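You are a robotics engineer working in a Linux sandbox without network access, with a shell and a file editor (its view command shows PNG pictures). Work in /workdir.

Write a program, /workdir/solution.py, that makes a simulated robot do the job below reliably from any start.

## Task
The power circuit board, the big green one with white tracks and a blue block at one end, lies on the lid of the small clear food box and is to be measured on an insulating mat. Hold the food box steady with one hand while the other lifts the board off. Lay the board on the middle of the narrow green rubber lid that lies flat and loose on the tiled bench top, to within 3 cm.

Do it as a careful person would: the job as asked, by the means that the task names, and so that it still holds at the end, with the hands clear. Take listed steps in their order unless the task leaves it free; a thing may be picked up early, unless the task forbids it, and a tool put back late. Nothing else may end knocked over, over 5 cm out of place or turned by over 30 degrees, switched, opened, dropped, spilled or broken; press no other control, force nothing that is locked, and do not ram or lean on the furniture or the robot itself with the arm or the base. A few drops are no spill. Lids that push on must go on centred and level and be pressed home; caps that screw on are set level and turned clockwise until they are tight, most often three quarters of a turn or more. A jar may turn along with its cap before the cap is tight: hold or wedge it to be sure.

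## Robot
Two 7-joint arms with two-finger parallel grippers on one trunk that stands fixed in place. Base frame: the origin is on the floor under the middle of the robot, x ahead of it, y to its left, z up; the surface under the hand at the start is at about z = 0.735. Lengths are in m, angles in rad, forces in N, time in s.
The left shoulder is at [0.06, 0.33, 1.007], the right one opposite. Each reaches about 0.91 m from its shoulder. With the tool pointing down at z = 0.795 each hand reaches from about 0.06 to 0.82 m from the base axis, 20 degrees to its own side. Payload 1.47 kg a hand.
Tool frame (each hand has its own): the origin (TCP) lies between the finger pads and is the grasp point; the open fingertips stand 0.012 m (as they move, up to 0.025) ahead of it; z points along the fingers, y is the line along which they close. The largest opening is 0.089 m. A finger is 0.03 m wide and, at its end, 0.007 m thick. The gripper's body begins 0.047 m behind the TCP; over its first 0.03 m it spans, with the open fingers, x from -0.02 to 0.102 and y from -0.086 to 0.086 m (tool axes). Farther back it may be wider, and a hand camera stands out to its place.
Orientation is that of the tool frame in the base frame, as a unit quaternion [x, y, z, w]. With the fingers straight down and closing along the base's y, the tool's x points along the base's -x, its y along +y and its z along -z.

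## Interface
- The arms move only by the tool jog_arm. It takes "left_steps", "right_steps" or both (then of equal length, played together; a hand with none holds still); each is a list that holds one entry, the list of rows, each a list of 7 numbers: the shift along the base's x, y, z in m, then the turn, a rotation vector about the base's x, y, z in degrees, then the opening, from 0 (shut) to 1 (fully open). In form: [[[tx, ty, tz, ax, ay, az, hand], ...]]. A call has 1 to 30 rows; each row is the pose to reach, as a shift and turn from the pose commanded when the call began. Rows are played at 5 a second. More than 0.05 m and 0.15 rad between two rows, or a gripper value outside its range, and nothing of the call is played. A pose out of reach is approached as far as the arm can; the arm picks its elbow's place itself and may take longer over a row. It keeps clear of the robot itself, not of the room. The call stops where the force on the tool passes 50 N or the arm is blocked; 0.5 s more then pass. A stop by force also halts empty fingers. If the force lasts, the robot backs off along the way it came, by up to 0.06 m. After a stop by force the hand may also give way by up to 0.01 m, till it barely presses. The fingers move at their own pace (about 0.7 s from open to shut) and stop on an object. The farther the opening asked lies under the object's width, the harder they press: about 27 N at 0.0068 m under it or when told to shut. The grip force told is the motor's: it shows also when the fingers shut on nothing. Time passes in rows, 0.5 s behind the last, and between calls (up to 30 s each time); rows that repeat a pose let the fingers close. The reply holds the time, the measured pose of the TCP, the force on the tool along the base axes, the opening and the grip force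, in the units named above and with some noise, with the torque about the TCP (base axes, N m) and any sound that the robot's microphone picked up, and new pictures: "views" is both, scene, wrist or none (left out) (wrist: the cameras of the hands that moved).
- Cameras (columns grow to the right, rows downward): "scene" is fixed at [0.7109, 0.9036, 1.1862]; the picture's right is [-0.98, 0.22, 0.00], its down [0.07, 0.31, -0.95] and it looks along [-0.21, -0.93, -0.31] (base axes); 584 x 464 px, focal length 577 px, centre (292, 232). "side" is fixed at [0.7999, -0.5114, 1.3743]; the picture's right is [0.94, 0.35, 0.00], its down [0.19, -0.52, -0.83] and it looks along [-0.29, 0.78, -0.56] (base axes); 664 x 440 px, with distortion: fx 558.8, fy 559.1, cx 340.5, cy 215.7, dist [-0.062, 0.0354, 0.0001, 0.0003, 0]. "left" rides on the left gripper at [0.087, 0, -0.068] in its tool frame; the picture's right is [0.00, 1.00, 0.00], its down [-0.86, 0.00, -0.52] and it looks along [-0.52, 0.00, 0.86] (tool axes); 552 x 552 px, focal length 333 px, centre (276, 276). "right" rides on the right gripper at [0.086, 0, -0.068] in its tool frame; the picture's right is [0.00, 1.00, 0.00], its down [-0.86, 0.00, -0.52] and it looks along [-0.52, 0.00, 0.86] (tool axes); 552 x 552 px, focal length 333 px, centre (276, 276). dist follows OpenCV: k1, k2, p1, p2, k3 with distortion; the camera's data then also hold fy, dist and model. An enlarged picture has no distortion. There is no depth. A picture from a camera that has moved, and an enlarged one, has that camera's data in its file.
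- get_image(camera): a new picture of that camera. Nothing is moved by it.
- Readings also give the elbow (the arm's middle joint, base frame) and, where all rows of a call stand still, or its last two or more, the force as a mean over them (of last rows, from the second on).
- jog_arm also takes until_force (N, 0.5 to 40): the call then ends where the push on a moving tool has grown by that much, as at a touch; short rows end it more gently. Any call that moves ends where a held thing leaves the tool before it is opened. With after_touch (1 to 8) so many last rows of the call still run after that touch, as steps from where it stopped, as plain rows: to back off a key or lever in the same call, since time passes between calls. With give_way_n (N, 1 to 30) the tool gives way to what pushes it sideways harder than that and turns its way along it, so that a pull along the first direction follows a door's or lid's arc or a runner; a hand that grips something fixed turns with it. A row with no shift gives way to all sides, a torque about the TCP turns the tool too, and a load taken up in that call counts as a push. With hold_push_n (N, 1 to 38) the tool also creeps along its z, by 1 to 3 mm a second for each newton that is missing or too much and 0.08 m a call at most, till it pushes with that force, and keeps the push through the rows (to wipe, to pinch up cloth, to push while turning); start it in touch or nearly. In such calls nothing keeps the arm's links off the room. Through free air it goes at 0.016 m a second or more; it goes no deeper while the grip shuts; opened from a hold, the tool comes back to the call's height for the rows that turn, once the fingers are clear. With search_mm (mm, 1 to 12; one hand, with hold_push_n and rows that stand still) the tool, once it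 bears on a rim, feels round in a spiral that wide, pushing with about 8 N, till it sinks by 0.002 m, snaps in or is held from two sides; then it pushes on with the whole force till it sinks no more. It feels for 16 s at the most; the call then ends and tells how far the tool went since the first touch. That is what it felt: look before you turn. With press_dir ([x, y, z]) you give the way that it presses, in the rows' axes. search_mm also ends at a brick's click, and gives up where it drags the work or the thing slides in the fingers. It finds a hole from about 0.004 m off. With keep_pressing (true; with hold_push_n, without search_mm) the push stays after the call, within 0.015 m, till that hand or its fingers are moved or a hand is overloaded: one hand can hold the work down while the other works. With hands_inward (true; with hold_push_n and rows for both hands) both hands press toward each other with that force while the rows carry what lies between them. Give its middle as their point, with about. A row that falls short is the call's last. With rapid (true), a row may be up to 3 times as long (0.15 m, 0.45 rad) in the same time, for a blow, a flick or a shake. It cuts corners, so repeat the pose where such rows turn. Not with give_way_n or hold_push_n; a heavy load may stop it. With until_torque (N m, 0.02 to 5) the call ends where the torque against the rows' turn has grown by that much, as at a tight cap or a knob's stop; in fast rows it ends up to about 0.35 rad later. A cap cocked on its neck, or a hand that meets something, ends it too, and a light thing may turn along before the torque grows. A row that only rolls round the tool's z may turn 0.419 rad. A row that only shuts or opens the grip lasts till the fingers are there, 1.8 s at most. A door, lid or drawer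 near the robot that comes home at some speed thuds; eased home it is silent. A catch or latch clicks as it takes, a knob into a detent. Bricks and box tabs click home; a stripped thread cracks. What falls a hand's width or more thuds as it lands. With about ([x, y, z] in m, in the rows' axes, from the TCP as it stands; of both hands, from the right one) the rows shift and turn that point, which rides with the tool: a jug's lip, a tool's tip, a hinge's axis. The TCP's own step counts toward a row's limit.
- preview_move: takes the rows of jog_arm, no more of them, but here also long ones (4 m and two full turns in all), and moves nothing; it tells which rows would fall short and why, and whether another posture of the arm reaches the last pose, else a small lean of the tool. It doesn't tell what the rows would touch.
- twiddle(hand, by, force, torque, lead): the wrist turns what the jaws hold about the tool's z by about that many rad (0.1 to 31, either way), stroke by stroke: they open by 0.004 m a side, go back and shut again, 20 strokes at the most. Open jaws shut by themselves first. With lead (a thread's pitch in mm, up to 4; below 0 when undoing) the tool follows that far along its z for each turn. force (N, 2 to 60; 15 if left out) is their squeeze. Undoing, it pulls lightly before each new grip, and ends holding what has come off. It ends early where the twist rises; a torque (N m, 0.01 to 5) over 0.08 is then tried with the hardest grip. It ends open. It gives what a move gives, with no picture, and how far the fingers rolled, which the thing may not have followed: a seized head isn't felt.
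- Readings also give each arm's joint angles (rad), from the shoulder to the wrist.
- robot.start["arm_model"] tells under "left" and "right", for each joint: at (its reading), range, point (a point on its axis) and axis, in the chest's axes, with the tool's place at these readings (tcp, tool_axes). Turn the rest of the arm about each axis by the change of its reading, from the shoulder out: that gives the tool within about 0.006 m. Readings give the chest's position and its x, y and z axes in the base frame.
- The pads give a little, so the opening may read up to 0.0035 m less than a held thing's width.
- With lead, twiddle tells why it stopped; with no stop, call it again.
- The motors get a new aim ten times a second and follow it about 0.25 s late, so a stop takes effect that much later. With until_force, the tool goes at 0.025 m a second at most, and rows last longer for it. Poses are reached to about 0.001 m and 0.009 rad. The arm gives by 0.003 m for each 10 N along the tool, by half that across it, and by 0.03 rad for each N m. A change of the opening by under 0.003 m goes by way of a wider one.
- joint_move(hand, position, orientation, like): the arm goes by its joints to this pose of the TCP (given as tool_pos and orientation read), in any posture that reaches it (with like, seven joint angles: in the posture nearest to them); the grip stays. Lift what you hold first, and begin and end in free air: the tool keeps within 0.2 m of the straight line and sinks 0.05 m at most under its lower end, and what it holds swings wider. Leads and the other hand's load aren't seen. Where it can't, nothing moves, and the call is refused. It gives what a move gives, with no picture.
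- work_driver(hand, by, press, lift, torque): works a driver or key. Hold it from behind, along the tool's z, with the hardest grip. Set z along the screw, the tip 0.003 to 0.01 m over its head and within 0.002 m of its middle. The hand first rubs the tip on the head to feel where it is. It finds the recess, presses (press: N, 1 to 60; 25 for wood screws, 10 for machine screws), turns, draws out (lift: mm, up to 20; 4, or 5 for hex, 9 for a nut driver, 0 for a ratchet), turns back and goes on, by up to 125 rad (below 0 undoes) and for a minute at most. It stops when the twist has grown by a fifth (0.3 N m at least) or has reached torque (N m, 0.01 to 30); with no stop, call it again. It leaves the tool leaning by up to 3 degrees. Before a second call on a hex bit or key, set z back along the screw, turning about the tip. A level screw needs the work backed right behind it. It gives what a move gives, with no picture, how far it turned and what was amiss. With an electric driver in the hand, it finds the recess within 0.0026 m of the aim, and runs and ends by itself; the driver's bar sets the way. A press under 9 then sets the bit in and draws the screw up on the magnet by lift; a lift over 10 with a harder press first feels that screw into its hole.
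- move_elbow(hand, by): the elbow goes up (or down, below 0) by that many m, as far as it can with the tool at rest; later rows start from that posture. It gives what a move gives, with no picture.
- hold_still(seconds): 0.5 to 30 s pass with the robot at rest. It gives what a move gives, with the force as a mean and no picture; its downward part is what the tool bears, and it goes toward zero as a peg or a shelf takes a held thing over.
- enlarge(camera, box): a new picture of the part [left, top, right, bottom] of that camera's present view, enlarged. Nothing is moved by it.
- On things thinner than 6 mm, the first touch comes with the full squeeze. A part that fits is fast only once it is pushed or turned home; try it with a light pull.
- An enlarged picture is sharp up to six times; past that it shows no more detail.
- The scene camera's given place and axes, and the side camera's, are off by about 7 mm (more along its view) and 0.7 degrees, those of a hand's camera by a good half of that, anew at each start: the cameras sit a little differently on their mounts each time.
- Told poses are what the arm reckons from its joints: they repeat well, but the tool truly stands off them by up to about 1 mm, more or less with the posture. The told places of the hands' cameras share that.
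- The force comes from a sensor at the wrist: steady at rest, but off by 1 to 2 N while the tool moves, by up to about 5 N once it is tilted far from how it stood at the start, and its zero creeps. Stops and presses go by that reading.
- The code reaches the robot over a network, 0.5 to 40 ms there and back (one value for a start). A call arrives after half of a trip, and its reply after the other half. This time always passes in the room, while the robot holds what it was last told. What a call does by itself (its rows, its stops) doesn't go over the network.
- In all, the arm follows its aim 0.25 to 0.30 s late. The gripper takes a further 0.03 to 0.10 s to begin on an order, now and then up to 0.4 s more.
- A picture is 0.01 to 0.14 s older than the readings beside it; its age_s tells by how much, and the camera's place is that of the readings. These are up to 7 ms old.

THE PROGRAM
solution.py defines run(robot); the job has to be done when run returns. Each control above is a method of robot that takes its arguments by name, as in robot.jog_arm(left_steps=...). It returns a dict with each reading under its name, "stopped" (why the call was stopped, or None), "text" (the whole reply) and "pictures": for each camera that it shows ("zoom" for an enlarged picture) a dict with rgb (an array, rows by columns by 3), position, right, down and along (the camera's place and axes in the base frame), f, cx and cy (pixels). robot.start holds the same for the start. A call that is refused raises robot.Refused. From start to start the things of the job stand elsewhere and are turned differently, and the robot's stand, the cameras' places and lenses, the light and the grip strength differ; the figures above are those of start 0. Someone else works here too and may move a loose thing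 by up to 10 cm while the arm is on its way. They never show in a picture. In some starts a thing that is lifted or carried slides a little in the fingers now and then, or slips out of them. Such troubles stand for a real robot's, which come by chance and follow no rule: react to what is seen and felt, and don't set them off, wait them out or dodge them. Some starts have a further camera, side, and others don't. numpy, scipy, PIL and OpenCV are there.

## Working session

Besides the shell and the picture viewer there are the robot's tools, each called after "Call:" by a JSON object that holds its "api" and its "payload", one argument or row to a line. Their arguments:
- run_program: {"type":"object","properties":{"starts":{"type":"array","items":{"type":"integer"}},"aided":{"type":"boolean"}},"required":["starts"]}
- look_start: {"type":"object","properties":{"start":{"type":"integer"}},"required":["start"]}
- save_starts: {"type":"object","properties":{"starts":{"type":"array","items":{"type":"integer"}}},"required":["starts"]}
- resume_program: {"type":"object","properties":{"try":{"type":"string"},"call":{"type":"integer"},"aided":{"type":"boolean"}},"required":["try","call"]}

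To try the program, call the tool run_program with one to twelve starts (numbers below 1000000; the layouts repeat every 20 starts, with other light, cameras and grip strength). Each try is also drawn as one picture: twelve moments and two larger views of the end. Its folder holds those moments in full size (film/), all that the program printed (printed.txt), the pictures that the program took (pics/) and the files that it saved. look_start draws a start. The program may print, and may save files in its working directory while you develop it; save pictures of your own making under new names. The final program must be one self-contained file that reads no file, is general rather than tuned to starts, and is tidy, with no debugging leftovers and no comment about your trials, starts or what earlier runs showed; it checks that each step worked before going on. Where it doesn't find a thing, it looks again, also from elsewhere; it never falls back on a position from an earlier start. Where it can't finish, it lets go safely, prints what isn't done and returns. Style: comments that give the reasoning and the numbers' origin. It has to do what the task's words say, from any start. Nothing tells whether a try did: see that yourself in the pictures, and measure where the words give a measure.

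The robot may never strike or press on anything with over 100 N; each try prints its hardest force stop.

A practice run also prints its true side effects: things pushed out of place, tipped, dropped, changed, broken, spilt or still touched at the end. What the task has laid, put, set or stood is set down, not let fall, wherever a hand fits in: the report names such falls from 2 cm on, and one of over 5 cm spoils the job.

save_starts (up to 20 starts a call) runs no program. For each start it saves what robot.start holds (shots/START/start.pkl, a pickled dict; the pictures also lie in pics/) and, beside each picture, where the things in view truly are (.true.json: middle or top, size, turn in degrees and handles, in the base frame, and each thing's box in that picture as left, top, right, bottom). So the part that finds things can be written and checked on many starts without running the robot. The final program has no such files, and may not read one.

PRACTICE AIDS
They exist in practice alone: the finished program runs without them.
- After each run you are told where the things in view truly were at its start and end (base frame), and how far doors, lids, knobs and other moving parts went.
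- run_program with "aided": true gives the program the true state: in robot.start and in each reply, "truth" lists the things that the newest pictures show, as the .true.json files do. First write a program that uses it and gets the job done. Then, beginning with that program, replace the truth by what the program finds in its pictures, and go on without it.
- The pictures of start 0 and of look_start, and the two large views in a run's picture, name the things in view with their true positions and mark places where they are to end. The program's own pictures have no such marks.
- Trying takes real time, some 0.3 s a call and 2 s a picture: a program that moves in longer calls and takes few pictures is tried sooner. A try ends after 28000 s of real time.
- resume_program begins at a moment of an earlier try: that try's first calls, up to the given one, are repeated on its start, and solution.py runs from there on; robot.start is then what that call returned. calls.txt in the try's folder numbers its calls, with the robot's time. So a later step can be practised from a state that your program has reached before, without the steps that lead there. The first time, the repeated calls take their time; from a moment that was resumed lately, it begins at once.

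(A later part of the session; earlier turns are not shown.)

```bash
cd /workdir && wc -l src/* && cat src/a_vision.py
```

```text
  466 src/a_vision.py
  600 src/b_motion.py
   23 src/y_inject.py
   44 src/z_dev.py
 1133 total
"""Lift the power board off the food box, which the other hand holds, and lay it on the rubber lid.

The loose rubber lid is called "the mat" here, to tell it from the lid of the food box.
Lengths are in m and angles in degrees, unless a name or a comment says otherwise.
"""
from collections import namedtuple
from itertools import product

import cv2
import numpy as np
from scipy.optimize import least_squares
from scipy.spatial.transform import Rotation

# ---------------------------------------------------------------------------------------------
# The things, as measured on the things themselves. None of this says where they are.
# ---------------------------------------------------------------------------------------------
BENCH_Z = 0.735                # from the robot's description; every set-down is felt, not assumed
BOARD_HALF = (0.078, 0.032)    # half length (with the blue block) and half width
BOARD_LEGS = 0.0195            # its parts hang below it: the face with the tracks is this high
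# Middle lines of the five wide white tracks, in mm. The board's frame has its origin in the
# middle of that face, x toward the blue block and z out of the face.
TRACKS_MM = (
    ((-52.8, 19.5), (-48.2, 24.2), (-11.6, 24.2), (-5.6, 18.2), (18.6, 18.2), (30.6, 6.2), (30.6, -11.8)),
    ((-33.8, 11.2), (14.6, 11.2), (23.6, 2.2), (23.6, -17.8)),
    ((-21.8, 4.2), (10.5, 4.2), (16.5, -1.8), (16.5, -21.9), (8.4, -26.0)),
    ((26.6, 25.3), (38.6, 25.3), (48.6, 14.3), (58.6, 9.2), (58.6, -13.8)),
    ((-52.5, -18.6), (-48.0, -22.0), (-15.6, -22.0), (-8.5, -14.9)),
)
TRACK_WIDTH_MM = 2.8
PADS_MM = ((-56.0, 16.2), (-56.0, -16.0))    # two round white pads, 8 mm across

# A flat green rectangle with round corners. green is the least greenness (see View) that counts
# as part of it. Glare pales the mat to 0.1, while the tiles round it stay under 0.02; the box's
# lid has to be told from the clear box under it, which it tints up to 0.1.
Plate = namedtuple("Plate", "half radius thick green")
MAT = Plate((0.0675, 0.039), 0.014, 0.005, 0.05)
BOX_LID = Plate((0.067, 0.049), 0.017, 0.004, 0.13)
LID_OVERHANG = 0.004           # the box's lid stands out over its walls by this much

UP = np.array([0.0, 0.0, 1.0])


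# ---------------------------------------------------------------------------------------------
# Geometry
# ---------------------------------------------------------------------------------------------
class Pose:
    """A frame: its origin p and its axes, the columns of R."""

    def __init__(self, p=(0, 0, 0), R=np.eye(3)):
        self.p, self.R = np.array(p, float), np.array(R, float)

    def __matmul__(self, other):
        return Pose(self.at(other.p), self.R @ other.R)

    def at(self, points):
        return np.asarray(points, float) @ self.R.T + self.p

    def inverse(self):
        return Pose(-self.p @ self.R, self.R.T)

    def moved(self, shift):
        return Pose(self.p + shift, self.R)

    def nudged(self, change):
        """Shifted by change[:3] and turned by change[3:] (rad), both in its own axes."""
        return self @ Pose(change[:3], Rotation.from_rotvec(change[3:]).as_matrix())

    def angle_to(self, other):
        return np.degrees(Rotation.from_matrix(self.R.T @ other.R).magnitude())

    @property
    def yaw(self):
        return np.degrees(np.arctan2(self.R[1, 0], self.R[0, 0]))

    @property
    def tilt(self):
        return np.degrees(np.arccos(np.clip(self.R[2, 2], -1, 1)))


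def turn(axis, angle):
    return Rotation.from_euler(axis, angle, degrees=True).as_matrix()


def level(p, yaw=0.0):
    return Pose(p, turn("z", yaw))


def heading(yaw):
    return turn("z", yaw)[:, 0]


def bearing(vector):
    return np.degrees(np.arctan2(vector[1], vector[0]))


def wrap(angle, period=360.0):
    return (angle + period / 2) % period - period / 2


def block(xs, ys, zs):
    return np.array(list(product(xs, ys, zs)), float)


def apart(a, b):
    """The level distance between two frames."""
    return np.linalg.norm((a.p - b.p)[:2])


# The board with all its parts, and 1.5 mm to spare: what it can hide in a picture.
BOARD_HULL = block((-0.0795, 0.0795), (-0.0335, 0.0335), (-BOARD_LEGS, 0.003))
# The box with its lid, from the lid's top face down, and 5 mm to spare.
BOX_HULL = block((-0.072, 0.072), (-0.054, 0.054), (-0.038, 0.005))


# ---------------------------------------------------------------------------------------------
# Pictures
# ---------------------------------------------------------------------------------------------
class View:
    """A picture with its camera. mount is the camera's error on its mount, as far as known."""

    def __init__(self, picture, mount=np.zeros(6)):
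        self.f, self.centre = picture["f"], np.array([picture["cx"], picture["cy"]]) - 0.5
        self.told = Pose(picture["position"], np.c_[picture["right"], picture["down"], picture["along"]])
        self.camera = self.told.nudged(mount)
        rgb = np.ascontiguousarray(picture["rgb"])
        if picture.get("dist") is not None:
            lens = np.array([[self.f, 0, self.centre[0]], [0, picture.get("fy", self.f), self.centre[1]], [0, 0, 1]])
            ideal = np.array([[self.f, 0, self.centre[0]], [0, self.f, self.centre[1]], [0, 0, 1]])
            rgb = cv2.undistort(rgb, lens, np.asarray(picture["dist"], float), None, ideal)
        red, green, blue = cv2.split(rgb.astype(np.float32))
        self.red = red                  # white tracks on green differ most in red
        self.green_edge = green - red   # linear in the light, so blur does not shift its edges
        # Greenness is a ratio, which shade and exposure leave alone; what is as blue has none.
        red, green, blue = (cv2.GaussianBlur(c, (0, 0), 0.8) + 6 for c in (red, green, blue))
        self.greenness = (green - red) / (green + red) * (green > 1.07 * blue)
        self.open = np.ones_like(red)   # 0 where a known thing hides the scene

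    def green(self, least):
        return (self.greenness > least).astype(np.float32)

    def pixels(self, points):
        local = self.camera.inverse().at(points)
        return self.centre + self.f * local[..., :2] / np.maximum(local[..., 2:], 1e-3)

    def rays(self, pixels):
        """Directions in the camera's own axes."""
        flat = (np.asarray(pixels, float) - self.centre) / self.f
        return np.concatenate([flat, np.ones_like(flat[..., :1])], -1)

    def on_level(self, pixel, z):
        """The point at height z that a pixel shows, or None if it looks nearly level or up."""
        ray = self.camera.R @ self.rays(pixel)
        drop = self.camera.p[2] - z
        return self.camera.p - ray * drop / ray[2] if ray[2] < -0.2 and drop > 0.03 else None

    def sample(self, channel, points):
        """The channel's values at a two-dimensional array of points; 0 outside the picture."""
        return cv2.remap(channel, self.pixels(points).astype(np.float32), None, cv2.INTER_LINEAR)

    def hide(self, corners):
        """Notes that the convex body with these corners stands before the scene."""
        if self.camera.inverse().at(corners)[:, 2].max() > 0.02:
            outline = np.clip(self.pixels(corners), -1e4, 1e4).round().astype(np.int32)
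            cv2.fillConvexPoly(self.open, cv2.convexHull(outline), 0.0)


def grid(reach, step):
    """A square of points in a frame's xy plane: x along the columns, y along the rows."""
    line = np.arange(-round(reach / step), round(reach / step) + 1) * step
    x, y = np.meshgrid(line, line)
    return np.dstack([x, y, np.zeros_like(x)])


def turned_copies(image, yaws):
    middle = ((image.shape[1] - 1) / 2, (image.shape[0] - 1) / 2)
    return {yaw: cv2.warpAffine(image, cv2.getRotationMatrix2D(middle, -float(yaw), 1), image.shape[::-1])
            for yaw in yaws}


def best_match(image, patterns, step, pull=0.0):
    """The score and the pose, from the image's middle, of the turned pattern that fits best.

    pull is the score that a match loses for each m that it lies from the middle.
    """
    size = len(next(iter(patterns.values())))
    shifts = grid((len(image) - size) / 2 * step, step)
    cost = pull * np.linalg.norm(shifts, axis=2)
    best = (-np.inf, None)
    for yaw, pattern in patterns.items():
        _, score, _, (column, row) = cv2.minMaxLoc(cv2.matchTemplate(image, pattern, cv2.TM_CCORR) - cost)
        if score > best[0]:
            best = (score, level(shifts[row, column], yaw))
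    return best


def peaks(response, offsets):
    """Each row's highest value, and its offset refined by a parabola."""
    rows = np.arange(len(response))
    index = np.argmax(response[:, 1:-1], axis=1) + 1
    before, top, after = (response[rows, index + k] for k in (-1, 0, 1))
    shift = np.clip(0.5 * (before - after) / np.minimum(before - 2 * top + after, -1e-6), -1, 1)
    return top, offsets[index] + shift * (offsets[1] - offsets[0])


# ---------------------------------------------------------------------------------------------
# The board: found by its tracks, which give its whole pose from one picture
# ---------------------------------------------------------------------------------------------
Sighting = namedtuple("Sighting", "pose share view")
# The share of the tracks that a fit finds: at most 0.35 by chance in the clutter, at most 0.7 with
# the tilt the wrong way round, and over 0.8 in a clear view.
LEAST_SHARE, SURE_SHARE = 0.55, 0.8
SEARCH_STEP = 0.0015           # m a pixel in the coarse search: half a track's width


def fine_lines(image):
    """Keeps details of a track's width and evens out their contrast, against glare and shade."""
    detail = cv2.GaussianBlur(image, (0, 0), 0.9) - cv2.GaussianBlur(image, (0, 0), 2.5)
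    return detail / np.sqrt(cv2.GaussianBlur(detail * detail, (0, 0), 5) + 9)


def board_patterns():
    """The tracks as the coarse search sees them, every 4 degrees (2 mm at the tracks' ends)."""
    size, fine = 97, 8
    per_mm = fine / (SEARCH_STEP * 1000)
    image = np.zeros((size * fine, size * fine), np.float32)

    def spots(mm):
        return (np.array(mm) * per_mm + (size * fine - 1) / 2).round().astype(np.int32)

    cv2.polylines(image, [spots(track) for track in TRACKS_MM], False, 150.0, round(TRACK_WIDTH_MM * per_mm))
    for pad in PADS_MM:
        cv2.circle(image, spots(pad).tolist(), round(4 * per_mm), 150.0, -1)
    image = cv2.resize(image, (size, size), interpolation=cv2.INTER_AREA)
    detail = cv2.GaussianBlur(image, (0, 0), 0.9) - cv2.GaussianBlur(image, (0, 0), 2.5)
    return turned_copies(detail, range(-180, 180, 4))


def track_points():
    """Points every 2.5 mm on the tracks, short of their bends, and the directions across."""
    points, normals = [], []
    for track in TRACKS_MM:
        corners = np.c_[track, np.zeros(len(track))]
        for start, end in zip(corners, corners[1:]):
            length = np.linalg.norm(end - start)
            along = (end - start) / length
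            for distance in np.arange(2.5, length - 2.4, 2.5):
                points.append((start + distance * along) / 1000)
                normals.append(np.cross(UP, along))
    return np.array(points), np.array(normals)


BOARD_PATTERNS = board_patterns()
TRACK_POINTS, TRACK_NORMALS = track_points()


def misses_mm(camera, pose, rays, points, normals):
    """How far the rays land in the pose's xy plane from the lines through the points."""
    local = pose.inverse() @ camera
    rays = rays @ local.R.T
    hits = local.p - rays * (local.p[2] / rays[:, 2:])
    return 1000 * np.sum((hits - points) * normals, axis=1)


def fit_board(view, pose):
    """Draws a rough pose onto the tracks. share tells how much of them was really seen there."""
    step = 0.00025
    across = np.arange(-16, 17) * step
    kernel = np.where(np.abs(across) < TRACK_WIDTH_MM / 2000, 1.0, 0.0)
    kernel = cv2.GaussianBlur(kernel[None], (0, 0), 1.5)[0]
    kernel = (kernel - kernel.mean()) / np.linalg.norm(kernel - kernel.mean())
    # The search across each track narrows; it starts at half the 7 mm between two tracks.
    for reach in (14, 12, 8, 6, 4):
        offsets = np.arange(-reach - 16, reach + 17) * step
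        lines = TRACK_POINTS[:, None] + offsets[:, None] * TRACK_NORMALS[:, None]
        along = 0.001 * np.cross(TRACK_NORMALS, UP)[:, None]
        profiles = sum(view.sample(view.red, pose.at(lines + k * along)) for k in (-1, 0, 1)) / 3
        windows = np.lib.stride_tricks.sliding_window_view(profiles, len(kernel), axis=1)
        likeness = windows @ kernel / (np.sqrt(len(kernel)) * (windows.std(axis=2) + 2))
        top, found = peaks(likeness, offsets[16:-16])
        good = top > 0.55
        if good.mean() < 0.25:
            return None
        points, normals = TRACK_POINTS[good], TRACK_NORMALS[good]
        rays = view.rays(view.pixels(pose.at(points + found[good, None] * normals)))
        # A faint pull toward the present tilt steadies far views, which hardly show it.
        change = least_squares(
            lambda x: np.r_[misses_mm(view.camera, pose.nudged(x), rays, points, normals), 3 * x[3:5]],
            np.zeros(6), loss="soft_l1", f_scale=0.05 * reach, x_scale=[1, 1, 1, 15, 15, 15], max_nfev=12).x
        pose = pose.nudged(change)
    close = np.abs(misses_mm(view.camera, pose, rays, points, normals)) < 0.45
    return Sighting(pose, close.sum() / len(TRACK_POINTS), view)


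def mirrored(view, pose):
    """The board tilted the other way to the line of sight: it makes nearly the same picture."""
    sight = (pose.p - view.camera.p) / np.linalg.norm(pose.p - view.camera.p)
    return Pose(pose.p, (np.eye(3) - 2 * np.outer(sight, sight)) @ pose.R * (1, 1, -1))


def best_of(sightings):
    """Takes sightings until one is beyond doubt, and returns the best of them, or None."""
    best = None
    for sighting in filter(None, sightings):
        if sighting.share > (best.share if best else LEAST_SHARE):
            best = sighting
            if best.share > SURE_SHARE:
                break
    return best


def match_board(view, planes, yaws):
    """Yields fits of the best coarse matches round the origins of these frames."""
    points = grid(0.13, SEARCH_STEP)
    patterns = {yaw: BOARD_PATTERNS[yaw] for yaw in yaws}
    matches = []
    for plane in planes:
        image = fine_lines(view.sample(view.red, plane.at(points)))
        score, pose = best_match(image, patterns, SEARCH_STEP)
        matches.append((score, plane @ pose))
    for _, pose in sorted(matches, key=lambda match: -match[0])[:3]:
        sighting = fit_board(view, pose)
        if sighting:
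            yield sighting
            yield fit_board(view, mirrored(view, sighting.pose))


def follow_board(view, expected):
    """The board at or near one of these poses, or None."""
    return best_of(match_board(view, expected, range(-8, 9, 4)))


def find_board(view, fallen=False):
    """The board at any of the places where thin white lines run on green, or None.

    A board that has fallen may lean any way. The match bears a tilt that is 20 degrees off.
    """
    lines = cv2.morphologyEx(view.red, cv2.MORPH_TOPHAT, np.ones((11, 11), np.uint8))
    busy = cv2.GaussianBlur(np.minimum(lines, 80) * cv2.GaussianBlur(view.green(0.13), (0, 0), 4), (0, 0), 18)
    leaning = [turn("z", way) @ turn("y", tilt) for tilt, step in ((30, 60), (55, 40)) for way in range(0, 360, step)]
    for _ in range(3):
        spot = cv2.minMaxLoc(busy)[3]
        cv2.circle(busy, spot, 55, 0.0, -1)
        # Heights from the bench to 0.15 m above it, in steps of 5 % in the board's apparent size.
        middles, z = [], BENCH_Z + BOARD_LEGS
        while z < BENCH_Z + 0.15 and view.on_level(spot, z) is not None:
            middles.append(view.on_level(spot, z))
            z += 0.05 * (view.camera.p[2] - z)
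        searches = [[Pose(p) for p in middles]]
        if fallen:
            searches.append([Pose(p, R) for p, R in product(middles[:-1:2], leaning) if R[:, 2] @ (view.camera.p - p) > 0.1])
        sighting = best_of(fit for planes in searches for fit in match_board(view, planes, BOARD_PATTERNS))
        if sighting:
            return sighting
    return None


def solve_mounts(groups):
    """The hand cameras' errors on their mounts, from a group of views of the resting board each.

    Solved together, each camera checks the other along its line of sight, where it is least sure.
    Returns the errors, the board's pose, and the largest distance left between it and a view's.
    """
    guess = groups[0][0].pose
    mount_spread = np.r_[[0.004] * 3, [0.007] * 3]    # the mounts are off by 4 mm and 0.4 degrees
    view_spread = np.r_[[0.001] * 3, [0.004] * 3]     # what the arm's own errors add to each view

    def misses(board, mounts):
        gaps = [guess.nudged(board).inverse() @ seen.view.told.nudged(mount) @ seen.view.camera.inverse() @ seen.pose
                for mount, group in zip(mounts, groups) for seen in group]
        return np.array([np.r_[gap.p, Rotation.from_matrix(gap.R).as_rotvec()] for gap in gaps])

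    def costs(x):
        board, *mounts = x.reshape(-1, 6)
        return np.r_[misses(board, mounts) / view_spread, mounts / mount_spread].ravel()

    board, *mounts = least_squares(costs, np.zeros(6 + 6 * len(groups))).x.reshape(-1, 6)
    return mounts, guess.nudged(board), np.linalg.norm(misses(board, mounts)[:, :3], axis=1).max()


# ---------------------------------------------------------------------------------------------
# The two green lids: found by colour and size, then fitted to their outline
# ---------------------------------------------------------------------------------------------
PlateFit = namedtuple("PlateFit", "pose seen agreed")


def plate_distance(plate, points):
    """The distance of points, in the plate's frame, from its outline; below 0 inside."""
    over = np.abs(points[..., :2]) - plate.half + plate.radius
    return np.linalg.norm(np.maximum(over, 0), axis=-1) + np.minimum(over.max(axis=-1), 0) - plate.radius


def plate_outline(plate):
    """Points about 3 mm apart on the plate's outline, and their outward directions."""
    points, normals = [], []
    for quarter in range(4):
        out, half = plate.half[quarter % 2], plate.half[1 - quarter % 2] - plate.radius
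        side = [((out, along, 0), heading(0)) for along in np.arange(-half, half, 0.003)]
        corner = [((out - plate.radius, half, 0) + plate.radius * heading(a), heading(a)) for a in range(0, 90, 13)]
        for point, normal in side + corner:
            points.append(turn("z", 90 * quarter) @ point)
            normals.append(turn("z", 90 * quarter) @ normal)
    return np.array(points), np.array(normals)


def plate_edges(view, plate, pose, reach):
    """For each outline point: is it in view, does the green end within reach, and how far out?"""
    points, normals = plate_outline(plate)
    # Where a side faces the camera, the green ends at that side's lower edge.
    facing = np.sum((view.camera.p - pose.at(points)) * (normals @ pose.R.T), axis=1) > 0
    rim = points - np.outer(facing, plate.thick * UP)
    offsets = np.arange(-reach, reach + 1e-6, 0.00025)
    lines = pose.at(rim[:, None] + offsets[:, None] * normals[:, None])
    green = view.sample(view.green(plate.green), lines)
    seen = view.sample(view.open, lines)[:, len(offsets) // 3:].min(axis=1) > 0.99
    profiles = cv2.GaussianBlur(view.sample(view.green_edge, lines), (0, 0), sigmaX=2, sigmaY=0.1)
    return seen, seen & (green[:, 0] > 0.5) & (green[:, -1] < 0.5), peaks(-np.gradient(profiles, axis=1), offsets)[1]


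def fit_plate(views, plate, around, reach):
    """Fits the plate's top face, level at the height of around and within reach of it.

    seen is the share of its outline that is in some view, agreed the share of that which really
    has green inside and none outside.
    """
    step = 0.002
    pattern = (plate_distance(plate, grid(0.086, step)) < 0).astype(np.float32)
    # Green speaks for the plate, other colours against it, and what is hidden says nothing.
    evidence = sum(view.sample((2 * view.green(plate.green) - 1) * view.open, around + grid(0.086 + reach, step))
                   for view in views)
    # The pull, 2 pixels' worth for each step, decides where hidden sides leave the place open.
    _, offset = best_match(evidence, turned_copies(pattern, range(0, 180, 3)), step, pull=2 / step)
    pose = offset.moved(around)

    points, normals = plate_outline(plate)
    levers = np.c_[normals[:, :2], np.cross(points, normals)[:, 2]]
    for reach in (0.006, 0.004):
        seen, good, found = map(np.array, zip(*(plate_edges(view, plate, pose, reach) for view in views)))
        if good.sum() < 8:
            break
        # The faint pull toward no change settles a direction in which no side is in view.
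        x = least_squares(lambda x: np.r_[(levers @ x - found)[good], 0.3 * x * (1, 1, 0.06)] * 1000, np.zeros(3),
                          loss="soft_l1", f_scale=0.5).x
        pose = pose.nudged([x[0], x[1], 0, 0, 0, x[2]])
    seen, good = seen.any(axis=0), good.any(axis=0)
    return PlateFit(pose, seen.mean(), good.sum() / max(seen.sum(), 1))


def find_mat(views, last):
    """The green patch on the bench that has the mat's outline, or None. last is its last pose.

    The farther from there a patch lies, the more of its outline has to show: one long side where
    the board may be covering it, half within the 10 cm that someone may shift it, else nearly all.
    """
    places = [last.p] if last else []
    for view in views:
        _, _, stats, middles = cv2.connectedComponentsWithStats((view.green(MAT.green) * view.open).astype(np.uint8))
        largest = 1 + np.argsort(-stats[1:, cv2.CC_STAT_AREA])[:6]
        places += [view.on_level(middles[index], BENCH_Z + MAT.thick)
                   for index in largest if stats[index, cv2.CC_STAT_AREA] > 200]
    for place in places:
        if place is not None:
            fit = fit_plate(views, MAT, place, 0.045)
            shift = apart(fit.pose, last) if last else np.inf
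            if fit.agreed > 0.85 and fit.seen > (0.2 if shift < 0.02 else 0.45 if shift < 0.13 else 0.85):
                return fit.pose
    return None
```

```bash
cd /workdir && sed -n 1,420p src/b_motion.py
```

```text
# ---------------------------------------------------------------------------------------------
# The hands
# ---------------------------------------------------------------------------------------------
OPEN = 0.0888                  # the largest opening
FINGER_HALF = 0.015            # half a finger's width
SETTLE = 2                     # rows of rest before a measuring picture, which may be 0.14 s old
FREE_AIR = BENCH_Z + 0.185     # 5 cm, which a move by the joints may sink, above the bench's tools
# The gripper without its fingers, in tool axes: linkage, motor with wrist, and camera.
GRIPPER_HULLS = (block((-0.022, 0.022), (-0.075, 0.075), (-0.09, -0.03)),
                 block((-0.045, 0.045), (-0.055, 0.055), (-0.30, -0.07)),
                 block((0.04, 0.11), (-0.045, 0.045), (-0.10, -0.05)))


class Unfinished(Exception):
    """A step did not work and cannot be made good."""


class Dropped(Exception):
    """The board is no longer between the fingers."""


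def aim(yaw, pitch, roll=0.0):
    """Tool axes: fingers toward yaw and pitch below level, the camera on top until it is rolled."""
    return turn("z", yaw) @ turn("y", 90 + pitch) @ turn("z", 180 + roll)


def facing(point, distance, yaw, pitch, roll=0.0):
    """A tool pose that points at the point; its camera then sees it clear above the fingers."""
    R = aim(yaw, pitch, roll)
    return Pose(point - distance * R[:, 2], R)


def tip_lead(opening):
    """How far the fingertips stand ahead of the TCP: they swing on 55 mm links, 12 to 25 mm."""
    return np.sqrt(0.055 ** 2 - (opening / 2 - 0.009) ** 2) - 0.030


def finger_hulls(opening):
    """The two fingers in tool axes, with 3 mm to spare."""
    inner, width = opening / 2 - 0.003, (-FINGER_HALF - 0.003, FINGER_HALF + 0.003)
    return [np.r_[block(width, (side * inner, side * (inner + 0.016)), (tip_lead(opening) + 0.003,)),
                  block(width, (side * inner, side * (inner + 0.04)), (-0.04,))] for side in (-1, 1)]


class Hand:
    """One arm with its gripper and camera. readings is shared and holds the newest reply."""

    def __init__(self, robot, name, readings):
        self.robot, self.name, self.readings = robot, name, readings
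        self.side = 1 if name == "left" else -1
        self.shoulder = robot.start["chest position"] + np.array(robot.start["arm_model"][name]["point"][0])
        self.opening = OPEN
        self.mount = np.zeros(6)

    def read(self, what):
        return self.readings[f"{self.name}_{what}"]

    @property
    def pose(self):
        return Pose(self.read("tool_pos"), Rotation.from_quat(self.read("orientation")).as_matrix())

    def rows(self, poses):
        start = self.pose
        rows = [[*(pose.p - start.p).tolist(), *Rotation.from_matrix(pose.R @ start.R.T).as_rotvec(degrees=True).tolist(),
                 min(1.0, self.opening / OPEN)] for pose in poses]
        return {f"{self.name}_steps": [rows]}

    def path(self, goals, step, pivot):
        """Poses through the goals, a row apart; the tool's point pivot goes in straight lines."""
        poses, start = [], self.pose
        for goal in goals:
            spin = Rotation.from_matrix(goal.R @ start.R.T).as_rotvec()
            shift = goal.at(pivot) - start.at(pivot)
            # The TCP's step is at most the pivot's plus its swing; a row may turn 0.15 rad.
            length = np.linalg.norm(shift) + np.linalg.norm(spin) * np.linalg.norm(pivot)
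            count = max(1, int(np.ceil(max(length / step, np.linalg.norm(spin) / 0.13))))
            for share in np.arange(1, count + 1) / count:
                R = Rotation.from_rotvec(share * spin).as_matrix() @ start.R
                poses.append(Pose(start.at(pivot) + share * shift - R @ pivot, R))
            start = goal
        return poses

    def move(self, *goals, step=0.04, opening=None, rest=0, pivot=np.zeros(3), **options):
        """Moves through the goals, or stays if there is none. Returns whether it was stopped."""
        if opening is not None:
            self.opening = opening
        poses = self.path(goals or [self.pose], step, pivot)
        poses += poses[-1:] * rest
        for first in range(0, len(poses), 30):
            if not self.is_at(poses[first], 0.049, 8.5):    # over a row away: the last call fell short
                return True
            self.readings.update(self.robot.jog_arm(**self.rows(poses[first:first + 30]), **options))
            if self.readings["stopped"]:
                return True
        return False

    def reaches(self, *goals, pivot=np.zeros(3)):
        """Whether the arm, clear of the rest of the robot, can follow the way through the goals."""
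        poses = self.path(goals, 0.12, pivot)
        keep = np.unique(np.linspace(0, len(poses) - 1, 30).round().astype(int))
        try:
            return "every row is in reach" in self.robot.preview_move(**self.rows(poses[k] for k in keep))["text"]
        except self.robot.Refused:
            return False

    def is_at(self, pose, distance=0.006, angle=3):
        return np.linalg.norm(self.pose.p - pose.p) < distance and self.pose.angle_to(pose) < angle

    def travel(self, pose):
        """A long move: straight up into free air, across by the joints if allowed, straight down."""
        start, end = (p.moved(max(0.0, FREE_AIR - p.p[2]) * UP) for p in (self.pose, pose))
        if not self.is_at(pose):
            if not self.is_at(start):
                self.move(start)
            try:
                self.readings.update(self.robot.joint_move(
                    hand=self.name, position=end.p.tolist(), orientation=Rotation.from_matrix(end.R).as_quat().tolist()))
            except self.robot.Refused:
                self.move(end)
            if self.is_at(end) and not self.is_at(pose):
                self.move(pose)
        return self.is_at(pose)

    def withdraw(self, opening):
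        """Opens, then draws the fingers out along themselves, slowly over their first 3 cm."""
        self.move(opening=opening, rest=1)
        self.move(*(self.pose.moved(-back * self.pose.R[:, 2]) for back in (0.01, 0.03, 0.14)), step=0.03)

    def park(self, yaw=90):
        """Waits high on its own side, with the camera turned by yaw toward the bench's middle."""
        self.travel(Pose(self.shoulder + (0.36, 0.13 * self.side, 0.11), aim(-self.side * yaw, 40)))

    def hulls(self):
        return [self.pose.at(hull) for hull in (*finger_hulls(self.read("grip_width")), *GRIPPER_HULLS)]

    def look(self):
        """A new picture from the hand's camera, with its own gripper marked as hiding things."""
        view = View(self.robot.get_image(camera=self.name)["pictures"][self.name], self.mount)
        for finger in self.hulls()[:2]:
            view.hide(finger)
        view.open[int(0.92 * len(view.open)):] = 0    # the gripper's body
        return view


# ---------------------------------------------------------------------------------------------
# The job
# ---------------------------------------------------------------------------------------------
LIFT = 0.03                    # clears the box even if the board sags by 10 degrees in the fingers
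CARRY_Z = BENCH_Z + 0.065 + BOARD_LEGS    # its parts then clear the shelf, clips and plugs by 1 cm
NEAR_BOX = 0.2                 # from farther off the board cannot swing against the box or its shelf
GRIP_OPENING = 2 * BOARD_HALF[1] + 0.018    # 9 mm of play a side; more would crowd the other hand
GRIP_BITE = 0.013              # of the fingertips below the face; leads under them stay untouched
HOLD_PITCH = 42                # the holding fingers lie across the box's top edge at this slope
HOLD_OPENING = 0.029           # puts the lower fingertip 2 mm outside the wall when the upper ...
HOLD_INSET = 0.0175            # ... is this far inside the corner, where its push cannot tip the box
HOLD_PUSH = 6                  # N, several times the board's weight of 1.3 N
CENTRED = 0.018                # of the 3 cm allowed; the rest is kept for errors of measurement


def grip_pose(end, pitch, front):
    """The tool across the board's width, in the board's frame. It comes from one end (0 or 180),
    and the fingertips reach to front, counted from the board's middle the way that they point."""
    R = aim(0, pitch)
    lead = tip_lead(2 * BOARD_HALF[1])
    x = front - lead * R[0, 2] - FINGER_HALF * R[0, 0]
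    z = -GRIP_BITE - lead * R[2, 2] + FINGER_HALF * R[2, 0]
    return level((0, 0, 0), end) @ Pose((x, 0, z), R)


class Job:
    def __init__(self, robot):
        self.robot = robot
        readings = dict(robot.start)
        self.left, self.right = self.hands = [Hand(robot, name, readings) for name in ("left", "right")]
        # The middles of the top faces of the board, the box's lid and the mat, as last seen.
        self.board = self.box = self.mat = None
        self.held_at = None         # the left upper fingertip's place, while it is on the box
        self.worker = self.right    # the hand that handles the board
        self.in_hand = None         # the board's pose in that hand, while it is gripped
        self.lifted = False         # whether the board has been off the box

    def other(self, hand):
        return self.left if hand is self.right else self.right

    def free_hands(self):
        return [hand for hand in self.hands
                if not (hand is self.worker and self.in_hand or hand is self.left and self.held_at is not None)]

    def make_room_for(self, hand):
        if self.other(hand) in self.free_hands():
            self.other(hand).park()

    # ----- looking -----

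    def vantage_points(self):
        """Yields the hands as they stand, then each free hand after every move to a new view."""
        yield self.hands
        for yaw in (90, 50, 130, 10):
            for hand in self.free_hands():
                hand.park(yaw)
                yield [hand]

    def views_of_bench(self):
        for hands in self.vantage_points():
            yield from (hand.look() for hand in hands)
            for camera in ("side", "scene"):
                if hands is self.hands and camera in self.robot.start["pictures"]:
                    yield View(self.robot.get_image(camera=camera)["pictures"][camera])

    def search_board(self):
        sighting = next(filter(None, (find_board(view, self.lifted) for view in self.views_of_bench())), None)
        if not sighting:
            raise Unfinished("the board was not found")
        self.board = sighting.pose

    def see_board(self, hand):
        """Looks at the board from where the hand is. Returns the sighting, if any."""
        view = hand.look()
        sighting = follow_board(view, [self.board])
        if not sighting or sighting.share < SURE_SHARE:
            sighting = best_of([sighting, find_board(view, self.lifted)])
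        if sighting:
            self.board = sighting.pose
        return sighting

    def board_stays(self, hand, tolerance):
        """Whether the board is seen, and still lies where it did."""
        before = self.board
        return bool(self.see_board(hand)) and np.linalg.norm(self.board.p - before.p) < tolerance

    def inspect_board(self):
        """Measures the resting board's pose from near: from 0.32 m a track is 3 pixels wide."""
        hand = self.worker
        for swing in (0, 25, -25, 0):
            sighting = self.see_board(hand)
            if sighting and np.linalg.norm(sighting.view.camera.p - self.board.p) < 0.32:
                return sighting
            if not sighting:
                self.search_board()
            hand = min(self.free_hands(), key=lambda hand: np.linalg.norm(self.board.p - hand.shoulder))
            self.make_room_for(hand)
            hand.travel(facing(self.board.p, 0.19, bearing(self.board.p - hand.shoulder) + swing, 55))
        raise Unfinished("the board could not be seen from near")

    def look_past_board(self, hand):
        view = hand.look()
        for hull in (self.board.at(BOARD_HULL), *self.other(hand).hulls()):
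            view.hide(hull)
        return view

    def see_mat(self, hands):
        views = [self.look_past_board(hand) for hand in hands]
        if self.box:
            for view in views:
                view.hide(self.box.at(BOX_HULL))
        mat = find_mat(views, self.mat)
        self.note("mat", mat)
        self.mat = mat or self.mat
        return mat is not None

    def search_mat(self):
        if not any(map(self.see_mat, self.vantage_points())):
            raise Unfinished("the rubber lid was not found")

    def circle_board(self, hand):
        """Sightings with the hand turned about all three axes, from its own side of the board."""
        self.make_room_for(hand)
        sightings = []
        for swing, pitch, roll in ((40, 35, 0), (0, 54, -50), (10, 36, 50), (20, 50, 0)):
            pose = facing(self.board.p, 0.19, bearing(self.board.p - hand.shoulder) - hand.side * swing, pitch, roll)
            if not sightings:
                hand.travel(pose)
            hand.move(pose, rest=SETTLE)
            sightings.append(self.see_board(hand))
        return list(filter(None, sightings))

    def calibrate(self):
        """Finds how the hands' cameras sit on their mounts; 4 mm are too much for the box's edge."""
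        for _ in range(3):
            self.search_board()
            groups = [self.circle_board(hand) for hand in self.hands]
            if min(map(len, groups)) >= 3:
                mounts, board, miss = solve_mounts(groups)
                self.note("mount", "both", sum(map(len, groups)), (mounts[1] * 1000).round(1), miss * 1000, board)
                # The arms' own errors leave up to 2.5 mm; much more means that the board was moved.
                if miss < 0.004:
                    (self.left.mount, self.right.mount), self.board = mounts, board
                    return
        raise Unfinished("the board was not seen well enough to measure its place")

    # ----- holding the box -----

    def survey_box(self):
        """Measures the box's lid, with the right hand, where it shows round the board."""
        hand = self.right
        for swing in (20, 0, 40, None):
            if self.see_board(hand):
                # Until it has been lifted, the board lies flat on the lid and tells its height.
                around = self.box.p if self.lifted else self.board.at((0, 0, -BOARD_LEGS))
                fit = fit_plate([self.look_past_board(hand)], BOX_LID, around, 0.07)
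                self.note("box", fit.pose, fit.seen, fit.agreed)
                if fit.seen > 0.3 and fit.agreed > 0.8:
                    self.box = fit.pose
                    return
            if swing is not None:
                self.make_room_for(hand)
                hand.travel(facing(self.board.p, 0.19, bearing(self.board.p - hand.shoulder) + swing, 50))
        raise Unfinished("the food box was not found under the board")

    def board_is_on_box(self):
        """Whether some of the board's underside lies on the box's lid or leans on its edge."""
        if not self.lifted:
            return True
        underside = block(np.linspace(-1, 1, 15) * BOARD_HALF[0], np.linspace(-1, 1, 7) * BOARD_HALF[1], (-BOARD_LEGS,))
        points = self.box.inverse().at(self.board.at(underside))
        return bool(np.any((plate_distance(BOX_LID, points) < 0.004) & (points[:, 2] > -0.015)))

    def plan_hold(self):
        """The upper fingertip's place on the lid, at the corner that the board leaves most free,
        and the yaw of that corner's diagonal. The left arm can come from 5 to 100 degrees left."""
        walls = np.array(BOX_LID.half) - LID_OVERHANG
        choices = []
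        for signs in ((1, 1), (1, -1), (-1, 1), (-1, -1)):
            yaw = bearing(self.box.R @ (-signs[0], -signs[1], 0))
            # 3 mm along the edge, away from the other hand; the finger is 30 mm wide.
            tip = self.box.at((*(walls * signs), 0)) + HOLD_INSET * heading(yaw) + 0.003 * heading(yaw + 90)
            if -100 < yaw < -5:
                choices.append((tip, yaw))
        return max(choices, key=lambda choice: abs(self.board.inverse().at(choice[0])[1]))

    def hold_box(self):
        """Pinches a corner of the box, one finger on the lid and one on the wall below it.

        The box is wider than the jaws open, and a level pinch would squeeze its corner out. This
        way the hand also presses the box onto the bench. Returns whether it holds.
        """
        hand = self.left
        self.survey_box()
        tip, yaw = self.plan_hold()
        R = aim(yaw, HOLD_PITCH, -90)    # the camera points away from the other hand
        upper = R[:, 1] * np.sign(R[2, 1])
        on_lid = Pose(tip - tip_lead(HOLD_OPENING) * R[:, 2] - HOLD_OPENING / 2 * upper, R)

        # The right hand's camera watches that nobody moves the box meanwhile.
        hand.move(opening=HOLD_OPENING)
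        if not (hand.travel(on_lid.moved(0.09 * UP - 0.06 * heading(yaw))) and self.board_stays(self.right, 0.003)):
            return False
        self.held_at = tip
        if hand.move(on_lid.moved(0.012 * UP - 0.02 * heading(yaw)), step=0.03) or not self.board_stays(self.right, 0.003):
            return False
        # The lid's height is known to 4 mm, so the last of the way is felt.
        hand.move(on_lid.moved(0.007 * UP), step=0.006)
        touched = hand.move(on_lid.moved(-0.013 * UP), step=0.002, until_force=3)
        self.note("touch", touched, (hand.pose.p - on_lid.p) * 1000)
        if not touched:
            return False
        press = dict(rest=5, hold_push_n=HOLD_PUSH, press_dir=[0, 0, -1], keep_pressing=True)
        hand.move(**press)
        # Closing in steps of 3.5 mm keeps the pinch under 15 N, which the push can balance. The
        # motor tells the mean of both fingers: 2.2 N while the upper one bears the push alone.
        for opening in (0.019, 0.0155, 0.012):
            hand.move(opening=opening, rest=2)
            hand.move(**press)
            self.note("held", hand.opening, hand.read("grip_width"), hand.read("gripper_force"), hand.read("ft_force"))
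            if hand.read("gripper_force") > 6.5:
                break
        return self.box_is_held()

    def box_is_held(self):
        return self.held_at is not None and self.left.read("gripper_force") > 4

    def let_go_of_box(self):
        if self.held_at is not None:
            # Easing the push as the fingers open keeps the upper one from dragging the lid.
            self.left.move(self.left.pose.moved(0.002 * UP), opening=HOLD_OPENING + 0.003)
            self.left.withdraw(HOLD_OPENING + 0.003)
            self.held_at = None

    # ----- taking the board -----

    def grip_front(self, end, attempt):
        """How far along the board the fingers go: 12 mm short of the holding finger, with at least
        35 mm to grip; else to its middle, and elsewhere when something was in the way there."""
        if self.held_at is None:
            return (0.02, -0.02, 0.05)[attempt % 3]
        hold = (self.board @ level((0, 0, 0), end)).inverse().at(self.held_at)
        return np.clip(hold[0] - FINGER_HALF - 0.012, 0.035 - BOARD_HALF[0], 0.02)

    def grips(self, attempt):
        """Hands and grips that suit the board as it lies, the handiest first."""
        choices = []
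        for hand, end, pitch in product(self.free_hands(), (0, 180), (84, 72, 60, 52, 45, 38)):
            grip = grip_pose(end, pitch, self.grip_front(end, attempt))
            tool = self.board @ grip
            slope = np.degrees(np.arcsin(-tool.R[2, 2]))
            swing = abs(wrap(self.board.yaw + end - bearing(self.board.p - hand.shoulder)))
            stretch = max(np.linalg.norm(thing.p - hand.shoulder) for thing in (self.board, self.mat))
            fingers = self.box.inverse().at(tool.at(np.concatenate(finger_hulls(GRIP_OPENING))))
            # Under 28 degrees the wrist would come down among the things on the bench.
            if slope > 28 and not np.any((plate_distance(BOX_LID, fingers) < 0) & (fingers[:, 2] < -0.003)):
                # 60 degrees leave the wrist most play, both here and for turning the board later.
                choices.append((stretch + 0.002 * (swing + abs(slope - 60) + abs(pitch - 60)), hand, grip))
        return [choice[1:] for choice in sorted(choices, key=lambda choice: choice[0])]

    def way_out(self, hand_yaw):
        """The board's poses as it is lifted, levelled while it leaves the box, and brought to the
        carrying height. Along its own length it passes the holding finger at an even distance."""
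        up = self.board.moved(LIFT * UP)
        way = bearing(self.mat.p - up.p) if self.held_at is None else hand_yaw + 180
        x, y, z = up.p + max(0.0, NEAR_BOX - apart(up, self.box)) * heading(way)
        return up, level((x, y, max(z, CARRY_Z)), up.yaw), level((x, y, CARRY_Z), up.yaw)

    def grip_board(self, attempt):
        """Closes in on the board, looking again on the way, and grips it. Returns whether it did."""
        for hand, grip in self.grips(attempt):
            goal = self.board @ grip
            before = goal.moved(0.04 * UP - 0.06 * goal.R[:, 2])
            self.make_room_for(hand)
```

```bash
cd /workdir && sed -n 414,600p src/b_motion.py; cat mk.sh; cat src/z_dev.py; cat src/y_inject.py
```

```text
    def grip_board(self, attempt):
        """Closes in on the board, looking again on the way, and grips it. Returns whether it did."""
        for hand, grip in self.grips(attempt):
            goal = self.board @ grip
            before = goal.moved(0.04 * UP - 0.06 * goal.R[:, 2])
            self.make_room_for(hand)
            up, *out = [place @ grip for place in self.way_out(goal.yaw)]
            # 1 cm is kept in reserve where the arm is stretched most.
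            if hand.reaches(before, goal, up.moved(0.01 * heading(goal.yaw)), *out):
                break
        else:
            raise Unfinished("the board lies where no hand can grip it")
        self.note("grip", hand.name, goal.yaw, np.degrees(np.arcsin(-goal.R[2, 2])), np.degrees(np.arcsin(-grip.R[2, 2])), grip.p * 1000)
        self.worker = hand
        hand.move(opening=GRIP_OPENING)
        if not hand.travel(before):
            return False
        for back in (0.05, 0.022):
            if not self.board_stays(hand, 0.012):
                return False
            goal = self.board @ grip
            hand.move(goal.moved(-back * goal.R[:, 2]), step=0.03, rest=SETTLE)
        hand.move(goal, step=0.005, until_force=6)
        self.note("at grip", hand.readings["stopped"], (hand.pose.p - goal.p) * 1000)
        if hand.is_at(goal):
            hand.move(opening=0.0, rest=2)
            self.note("gripped", hand.read("grip_width"), hand.read("gripper_force"))
            if self.has_board():
                self.in_hand = hand.pose.inverse() @ self.board
                return True
        self.let_go_of_board()
        return False

    def has_board(self):
        return abs(self.worker.read("grip_width") - 2 * BOARD_HALF[1]) < 0.006 and self.worker.read("gripper_force") > 8

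    def let_go_of_board(self):
        self.in_hand = None
        self.worker.withdraw(GRIP_OPENING)

    def tool_for(self, board):
        return board @ self.in_hand.inverse()

    def carry(self, *places, **options):
        """Takes the board through these places, and sees whether and how it is still held."""
        hand = self.worker
        stopped = hand.move(*map(self.tool_for, places), pivot=self.in_hand.p, **options)
        self.board = hand.pose @ self.in_hand
        if not self.has_board():
            raise Dropped
        # When it slides, it mostly swings about the line between the pads.
        swung = [hand.pose @ Pose(R=turn("y", angle)) @ self.in_hand for angle in (0, -12, 12, -24, 24)]
        sighting = follow_board(hand.look(), swung)
        self.note("carry", stopped, hand.read("grip_width"), hand.read("ft_force"), sighting and (self.board.inverse().at(sighting.pose.p) * 1000).round(1), sighting and self.board.angle_to(sighting.pose))
        if sighting:
            self.board, self.in_hand = sighting.pose, hand.pose.inverse() @ sighting.pose
        return stopped

    def lift_board(self):
        up, *out = self.way_out(self.worker.pose.yaw)
        self.lifted = True
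        self.carry(up, step=0.01)
        self.note("hold", self.left.read("grip_width"), self.left.read("gripper_force"), self.left.read("ft_force")[2])
        self.carry(*out)

    def take_board(self, attempt):
        """Lifts the board from wherever it lies; off the box only while that is held."""
        self.inspect_board()
        self.note("board", self.board)
        on_box = self.board_is_on_box()
        if not (on_box and self.box_is_held()):
            self.let_go_of_box()
            if on_box and not self.hold_box():
                self.let_go_of_box()
                return False
        if not self.grip_board(attempt):
            return False
        self.lift_board()
        self.let_go_of_box()
        return True

    # ----- laying the board down -----

    def plan_laying(self):
        """Where the board is to lie: along the mat and on its middle, or as near that as the arm
        reaches, for another grip to finish."""
        hand = self.worker
        outward = bearing(self.mat.p - hand.shoulder)
        hand_yaw = wrap(hand.pose.yaw - self.board.yaw)
        along = outward + wrap(self.mat.yaw + hand_yaw - outward, 180)
        easier = np.sign(outward - along)
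        choices = [(along, 0), (along + 180 * easier, 0)]
        choices += [(along + easier * off, 0) for off in (10, 25, 45, 70)]
        choices += [(outward, short) for short in (0.05, 0.1, 0.17)]
        for yaw, short in choices:
            place = level(self.mat.p + BOARD_LEGS * UP - short * heading(outward), yaw - hand_yaw)
            way = place.moved((CARRY_Z - place.p[2]) * UP), place.moved(-0.005 * UP)
            if hand.reaches(*map(self.tool_for, way), pivot=self.in_hand.p):
                self.note("laying", along, yaw, short)
                return place
        raise Unfinished("the rubber lid is out of reach")

    def lay_board(self):
        """Brings the board over the mat and sets it down; starts anew if the mat is moved."""
        self.make_room_for(self.worker)
        self.see_mat(self.hands)
        for _ in range(5):
            mat, place = self.mat, self.plan_laying()
            for z in (CARRY_Z, place.p[2] + 0.015):
                self.carry(place.moved((z - place.p[2]) * UP), step=0.035)
                self.see_mat(self.hands)
                # Two looks at a mat that lies still differ by up to 6 mm and 4 degrees.
                if apart(self.mat, mat) > 0.008 or abs(wrap(self.mat.yaw - mat.yaw, 180)) > 8:
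                    self.carry(level((*self.board.p[:2], CARRY_Z), self.board.yaw))
                    break
            else:
                self.set_down(place)
                return
        raise Unfinished("the rubber lid did not stay in its place")

    def set_down(self, place):
        """Lowers the board until it is felt to rest, and only then lets go."""
        if self.board.tilt > 1.5 or apart(self.board, place) > 0.003:    # it has slid in the fingers
            self.carry(level((*place.p[:2], self.board.p[2]), place.yaw), step=0.01)
        touched = self.carry(place.moved(-0.012 * UP), step=0.002, until_force=3)
        self.note("down", touched, self.board)
        self.let_go_of_board()

    def board_lies_well(self):
        """Looks at board and mat together. The mat is hardly wider, so it shows only from aside."""
        hand = self.worker
        self.inspect_board()
        across = heading(self.board.yaw + 90)
        across *= np.sign(across @ (hand.shoulder - self.board.p))
        for pose in [hand.pose.moved(0.11 * side * across + 0.03 * UP) for side in (1, -1)]:
            if hand.reaches(pose):
                hand.move(pose)
                if self.see_board(hand) and self.see_mat([hand]):
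                    break
        else:
            self.search_mat()
        self.note("check", self.board, apart(self.board, self.mat) * 1000, wrap(self.board.yaw - self.mat.yaw, 180))
        # Turned by more than 20 degrees, the board's ends would stand beside the mat.
        return (apart(self.board, self.mat) < CENTRED and self.board.tilt < 6
                and abs(wrap(self.board.yaw - self.mat.yaw, 180)) < 20)

    # ----- the whole -----

    def work(self):
        self.calibrate()
        self.search_mat()
        misses = 0
        for _ in range(10):
            try:
                if not self.take_board(misses):
                    misses += 1
                    continue
                self.lay_board()
                if self.board_lies_well():
                    return
            except Dropped:
                self.note("DROPPED", self.board)
                print("The board slipped out of the fingers; it is picked up again.")
                self.let_go_of_board()
        raise Unfinished("the board does not lie on the middle of the rubber lid")

    def let_go(self):
        """Leaves both hands empty: a board that is still gripped is set down where it is."""
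        if self.in_hand:
            try:
                self.set_down(level((*self.board.p[:2], BENCH_Z + BOARD_LEGS), self.board.yaw))
            except Dropped:
                self.let_go_of_board()
        self.let_go_of_box()

    def note(self, *a): pass  # self.note(


def run(robot):
    job = Job(robot)
    try:
        job.work()
        print("Done: the board lies on the middle of the rubber lid.")
    except (Unfinished, robot.Refused) as reason:
        job.let_go()
        print(f"Not done: {reason}. The board has still to be laid on the middle of the rubber lid.")
cat src/a_vision.py src/b_motion.py src/z_dev.py > solution.py; python3 -c "import solution"


# ===== development logging =====
import pickle as _pk
_T = {}
_NAMES = {"power circuit board": "board", "spare green lid": "mat", "food box lid": "box"}
def _fmt(a, tag):
    if isinstance(a, Pose):
        t = _T.get(tag if tag in _T else "board")
        s = "(%.3f %.3f %.3f y%.0f t%.1f)" % (*a.p, a.yaw, a.tilt)
        if t:
            e = 1000 * (a.p - t["centre"] - np.array([0, 0, {"mat": .0025, "box": .002}.get(tag, .0085)]))
            s += " err %.1f %.1f %.1f y%.1f" % (*e, wrap(a.yaw - t["yaw"], 90))
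        return s
    if isinstance(a, (float, np.floating)): return "%.4g" % a
    if isinstance(a, np.ndarray): return str(a.round(1))
    return str(a)[:110]
def _note(self, tag, *a):
    _log("%.1f" % self.left.readings["time_s"], tag, *[_fmt(x, tag) for x in a])
Job.note = _note
class _Spy:
    def __init__(s, r): s.r = r; s.start = r.start; s.Refused = r.Refused; s.see(r.start)
    def see(s, rep):
        for t in rep.get("truth", None) or []:
            n = _NAMES.get(t["name"])
            if n:
                o = _T.get(n)
                if o and n != "board" and np.linalg.norm(np.array(o["centre"]) - t["centre"]) > 0.005: _log("   TRUTH", n, "moved", o["centre"], t["centre"], t["yaw"], rep.get("time_s"))
                _T[n] = t
    def __getattr__(s, n):
        def f(**k):
            try: rep = getattr(s.r, n)(**k)
            except s.Refused as e:
                _log("   refused", n, str(e)[:160]); raise
            if n == "preview_move":
                if "every row" not in rep["text"]: _log("   preview", rep["text"][:200].replace("\n", " "))
            elif rep.get("stopped") and "until_force" not in k: _log("   stopped", n, rep["stopped"][:200])
            s.see(rep); return rep
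        return f
_run = run
def run(robot):
    _run(_Spy(robot))
def _log(*a):
    with open("log.txt", "a") as f: print(*a, file=f)


# ===== dev: pretend that the mat or box was last seen elsewhere =====
import os as _os
_S = int(_os.getcwd().split("start")[-1]) if "start" in _os.getcwd() else 0
_MODE = _S // 1000
_see_mat = Job.see_mat
def _see_mat_late(self, hands):
    # until the given look, the mat seems to lie elsewhere, as if it were moved just before that look
    if self.in_hand and not getattr(self, "_over", False) and _MODE in (1, 2, 3):
        self._n = getattr(self, "_n", 0) + 1
        if self._n == 1:
            _see_mat(self, hands)
            a = (_S * 47) % 360
            self.mat = level(self.mat.p + (0.1 if _S % 2 else 0.04) * heading(a), self.mat.yaw + 20)
            self.note("inject", self.mat)
            return True
        if self._n <= _MODE:
            if self._n == 3: self._over = True
            return True
        self._over = True
    return _see_mat(self, hands)
Job.see_mat = _see_mat_late
```

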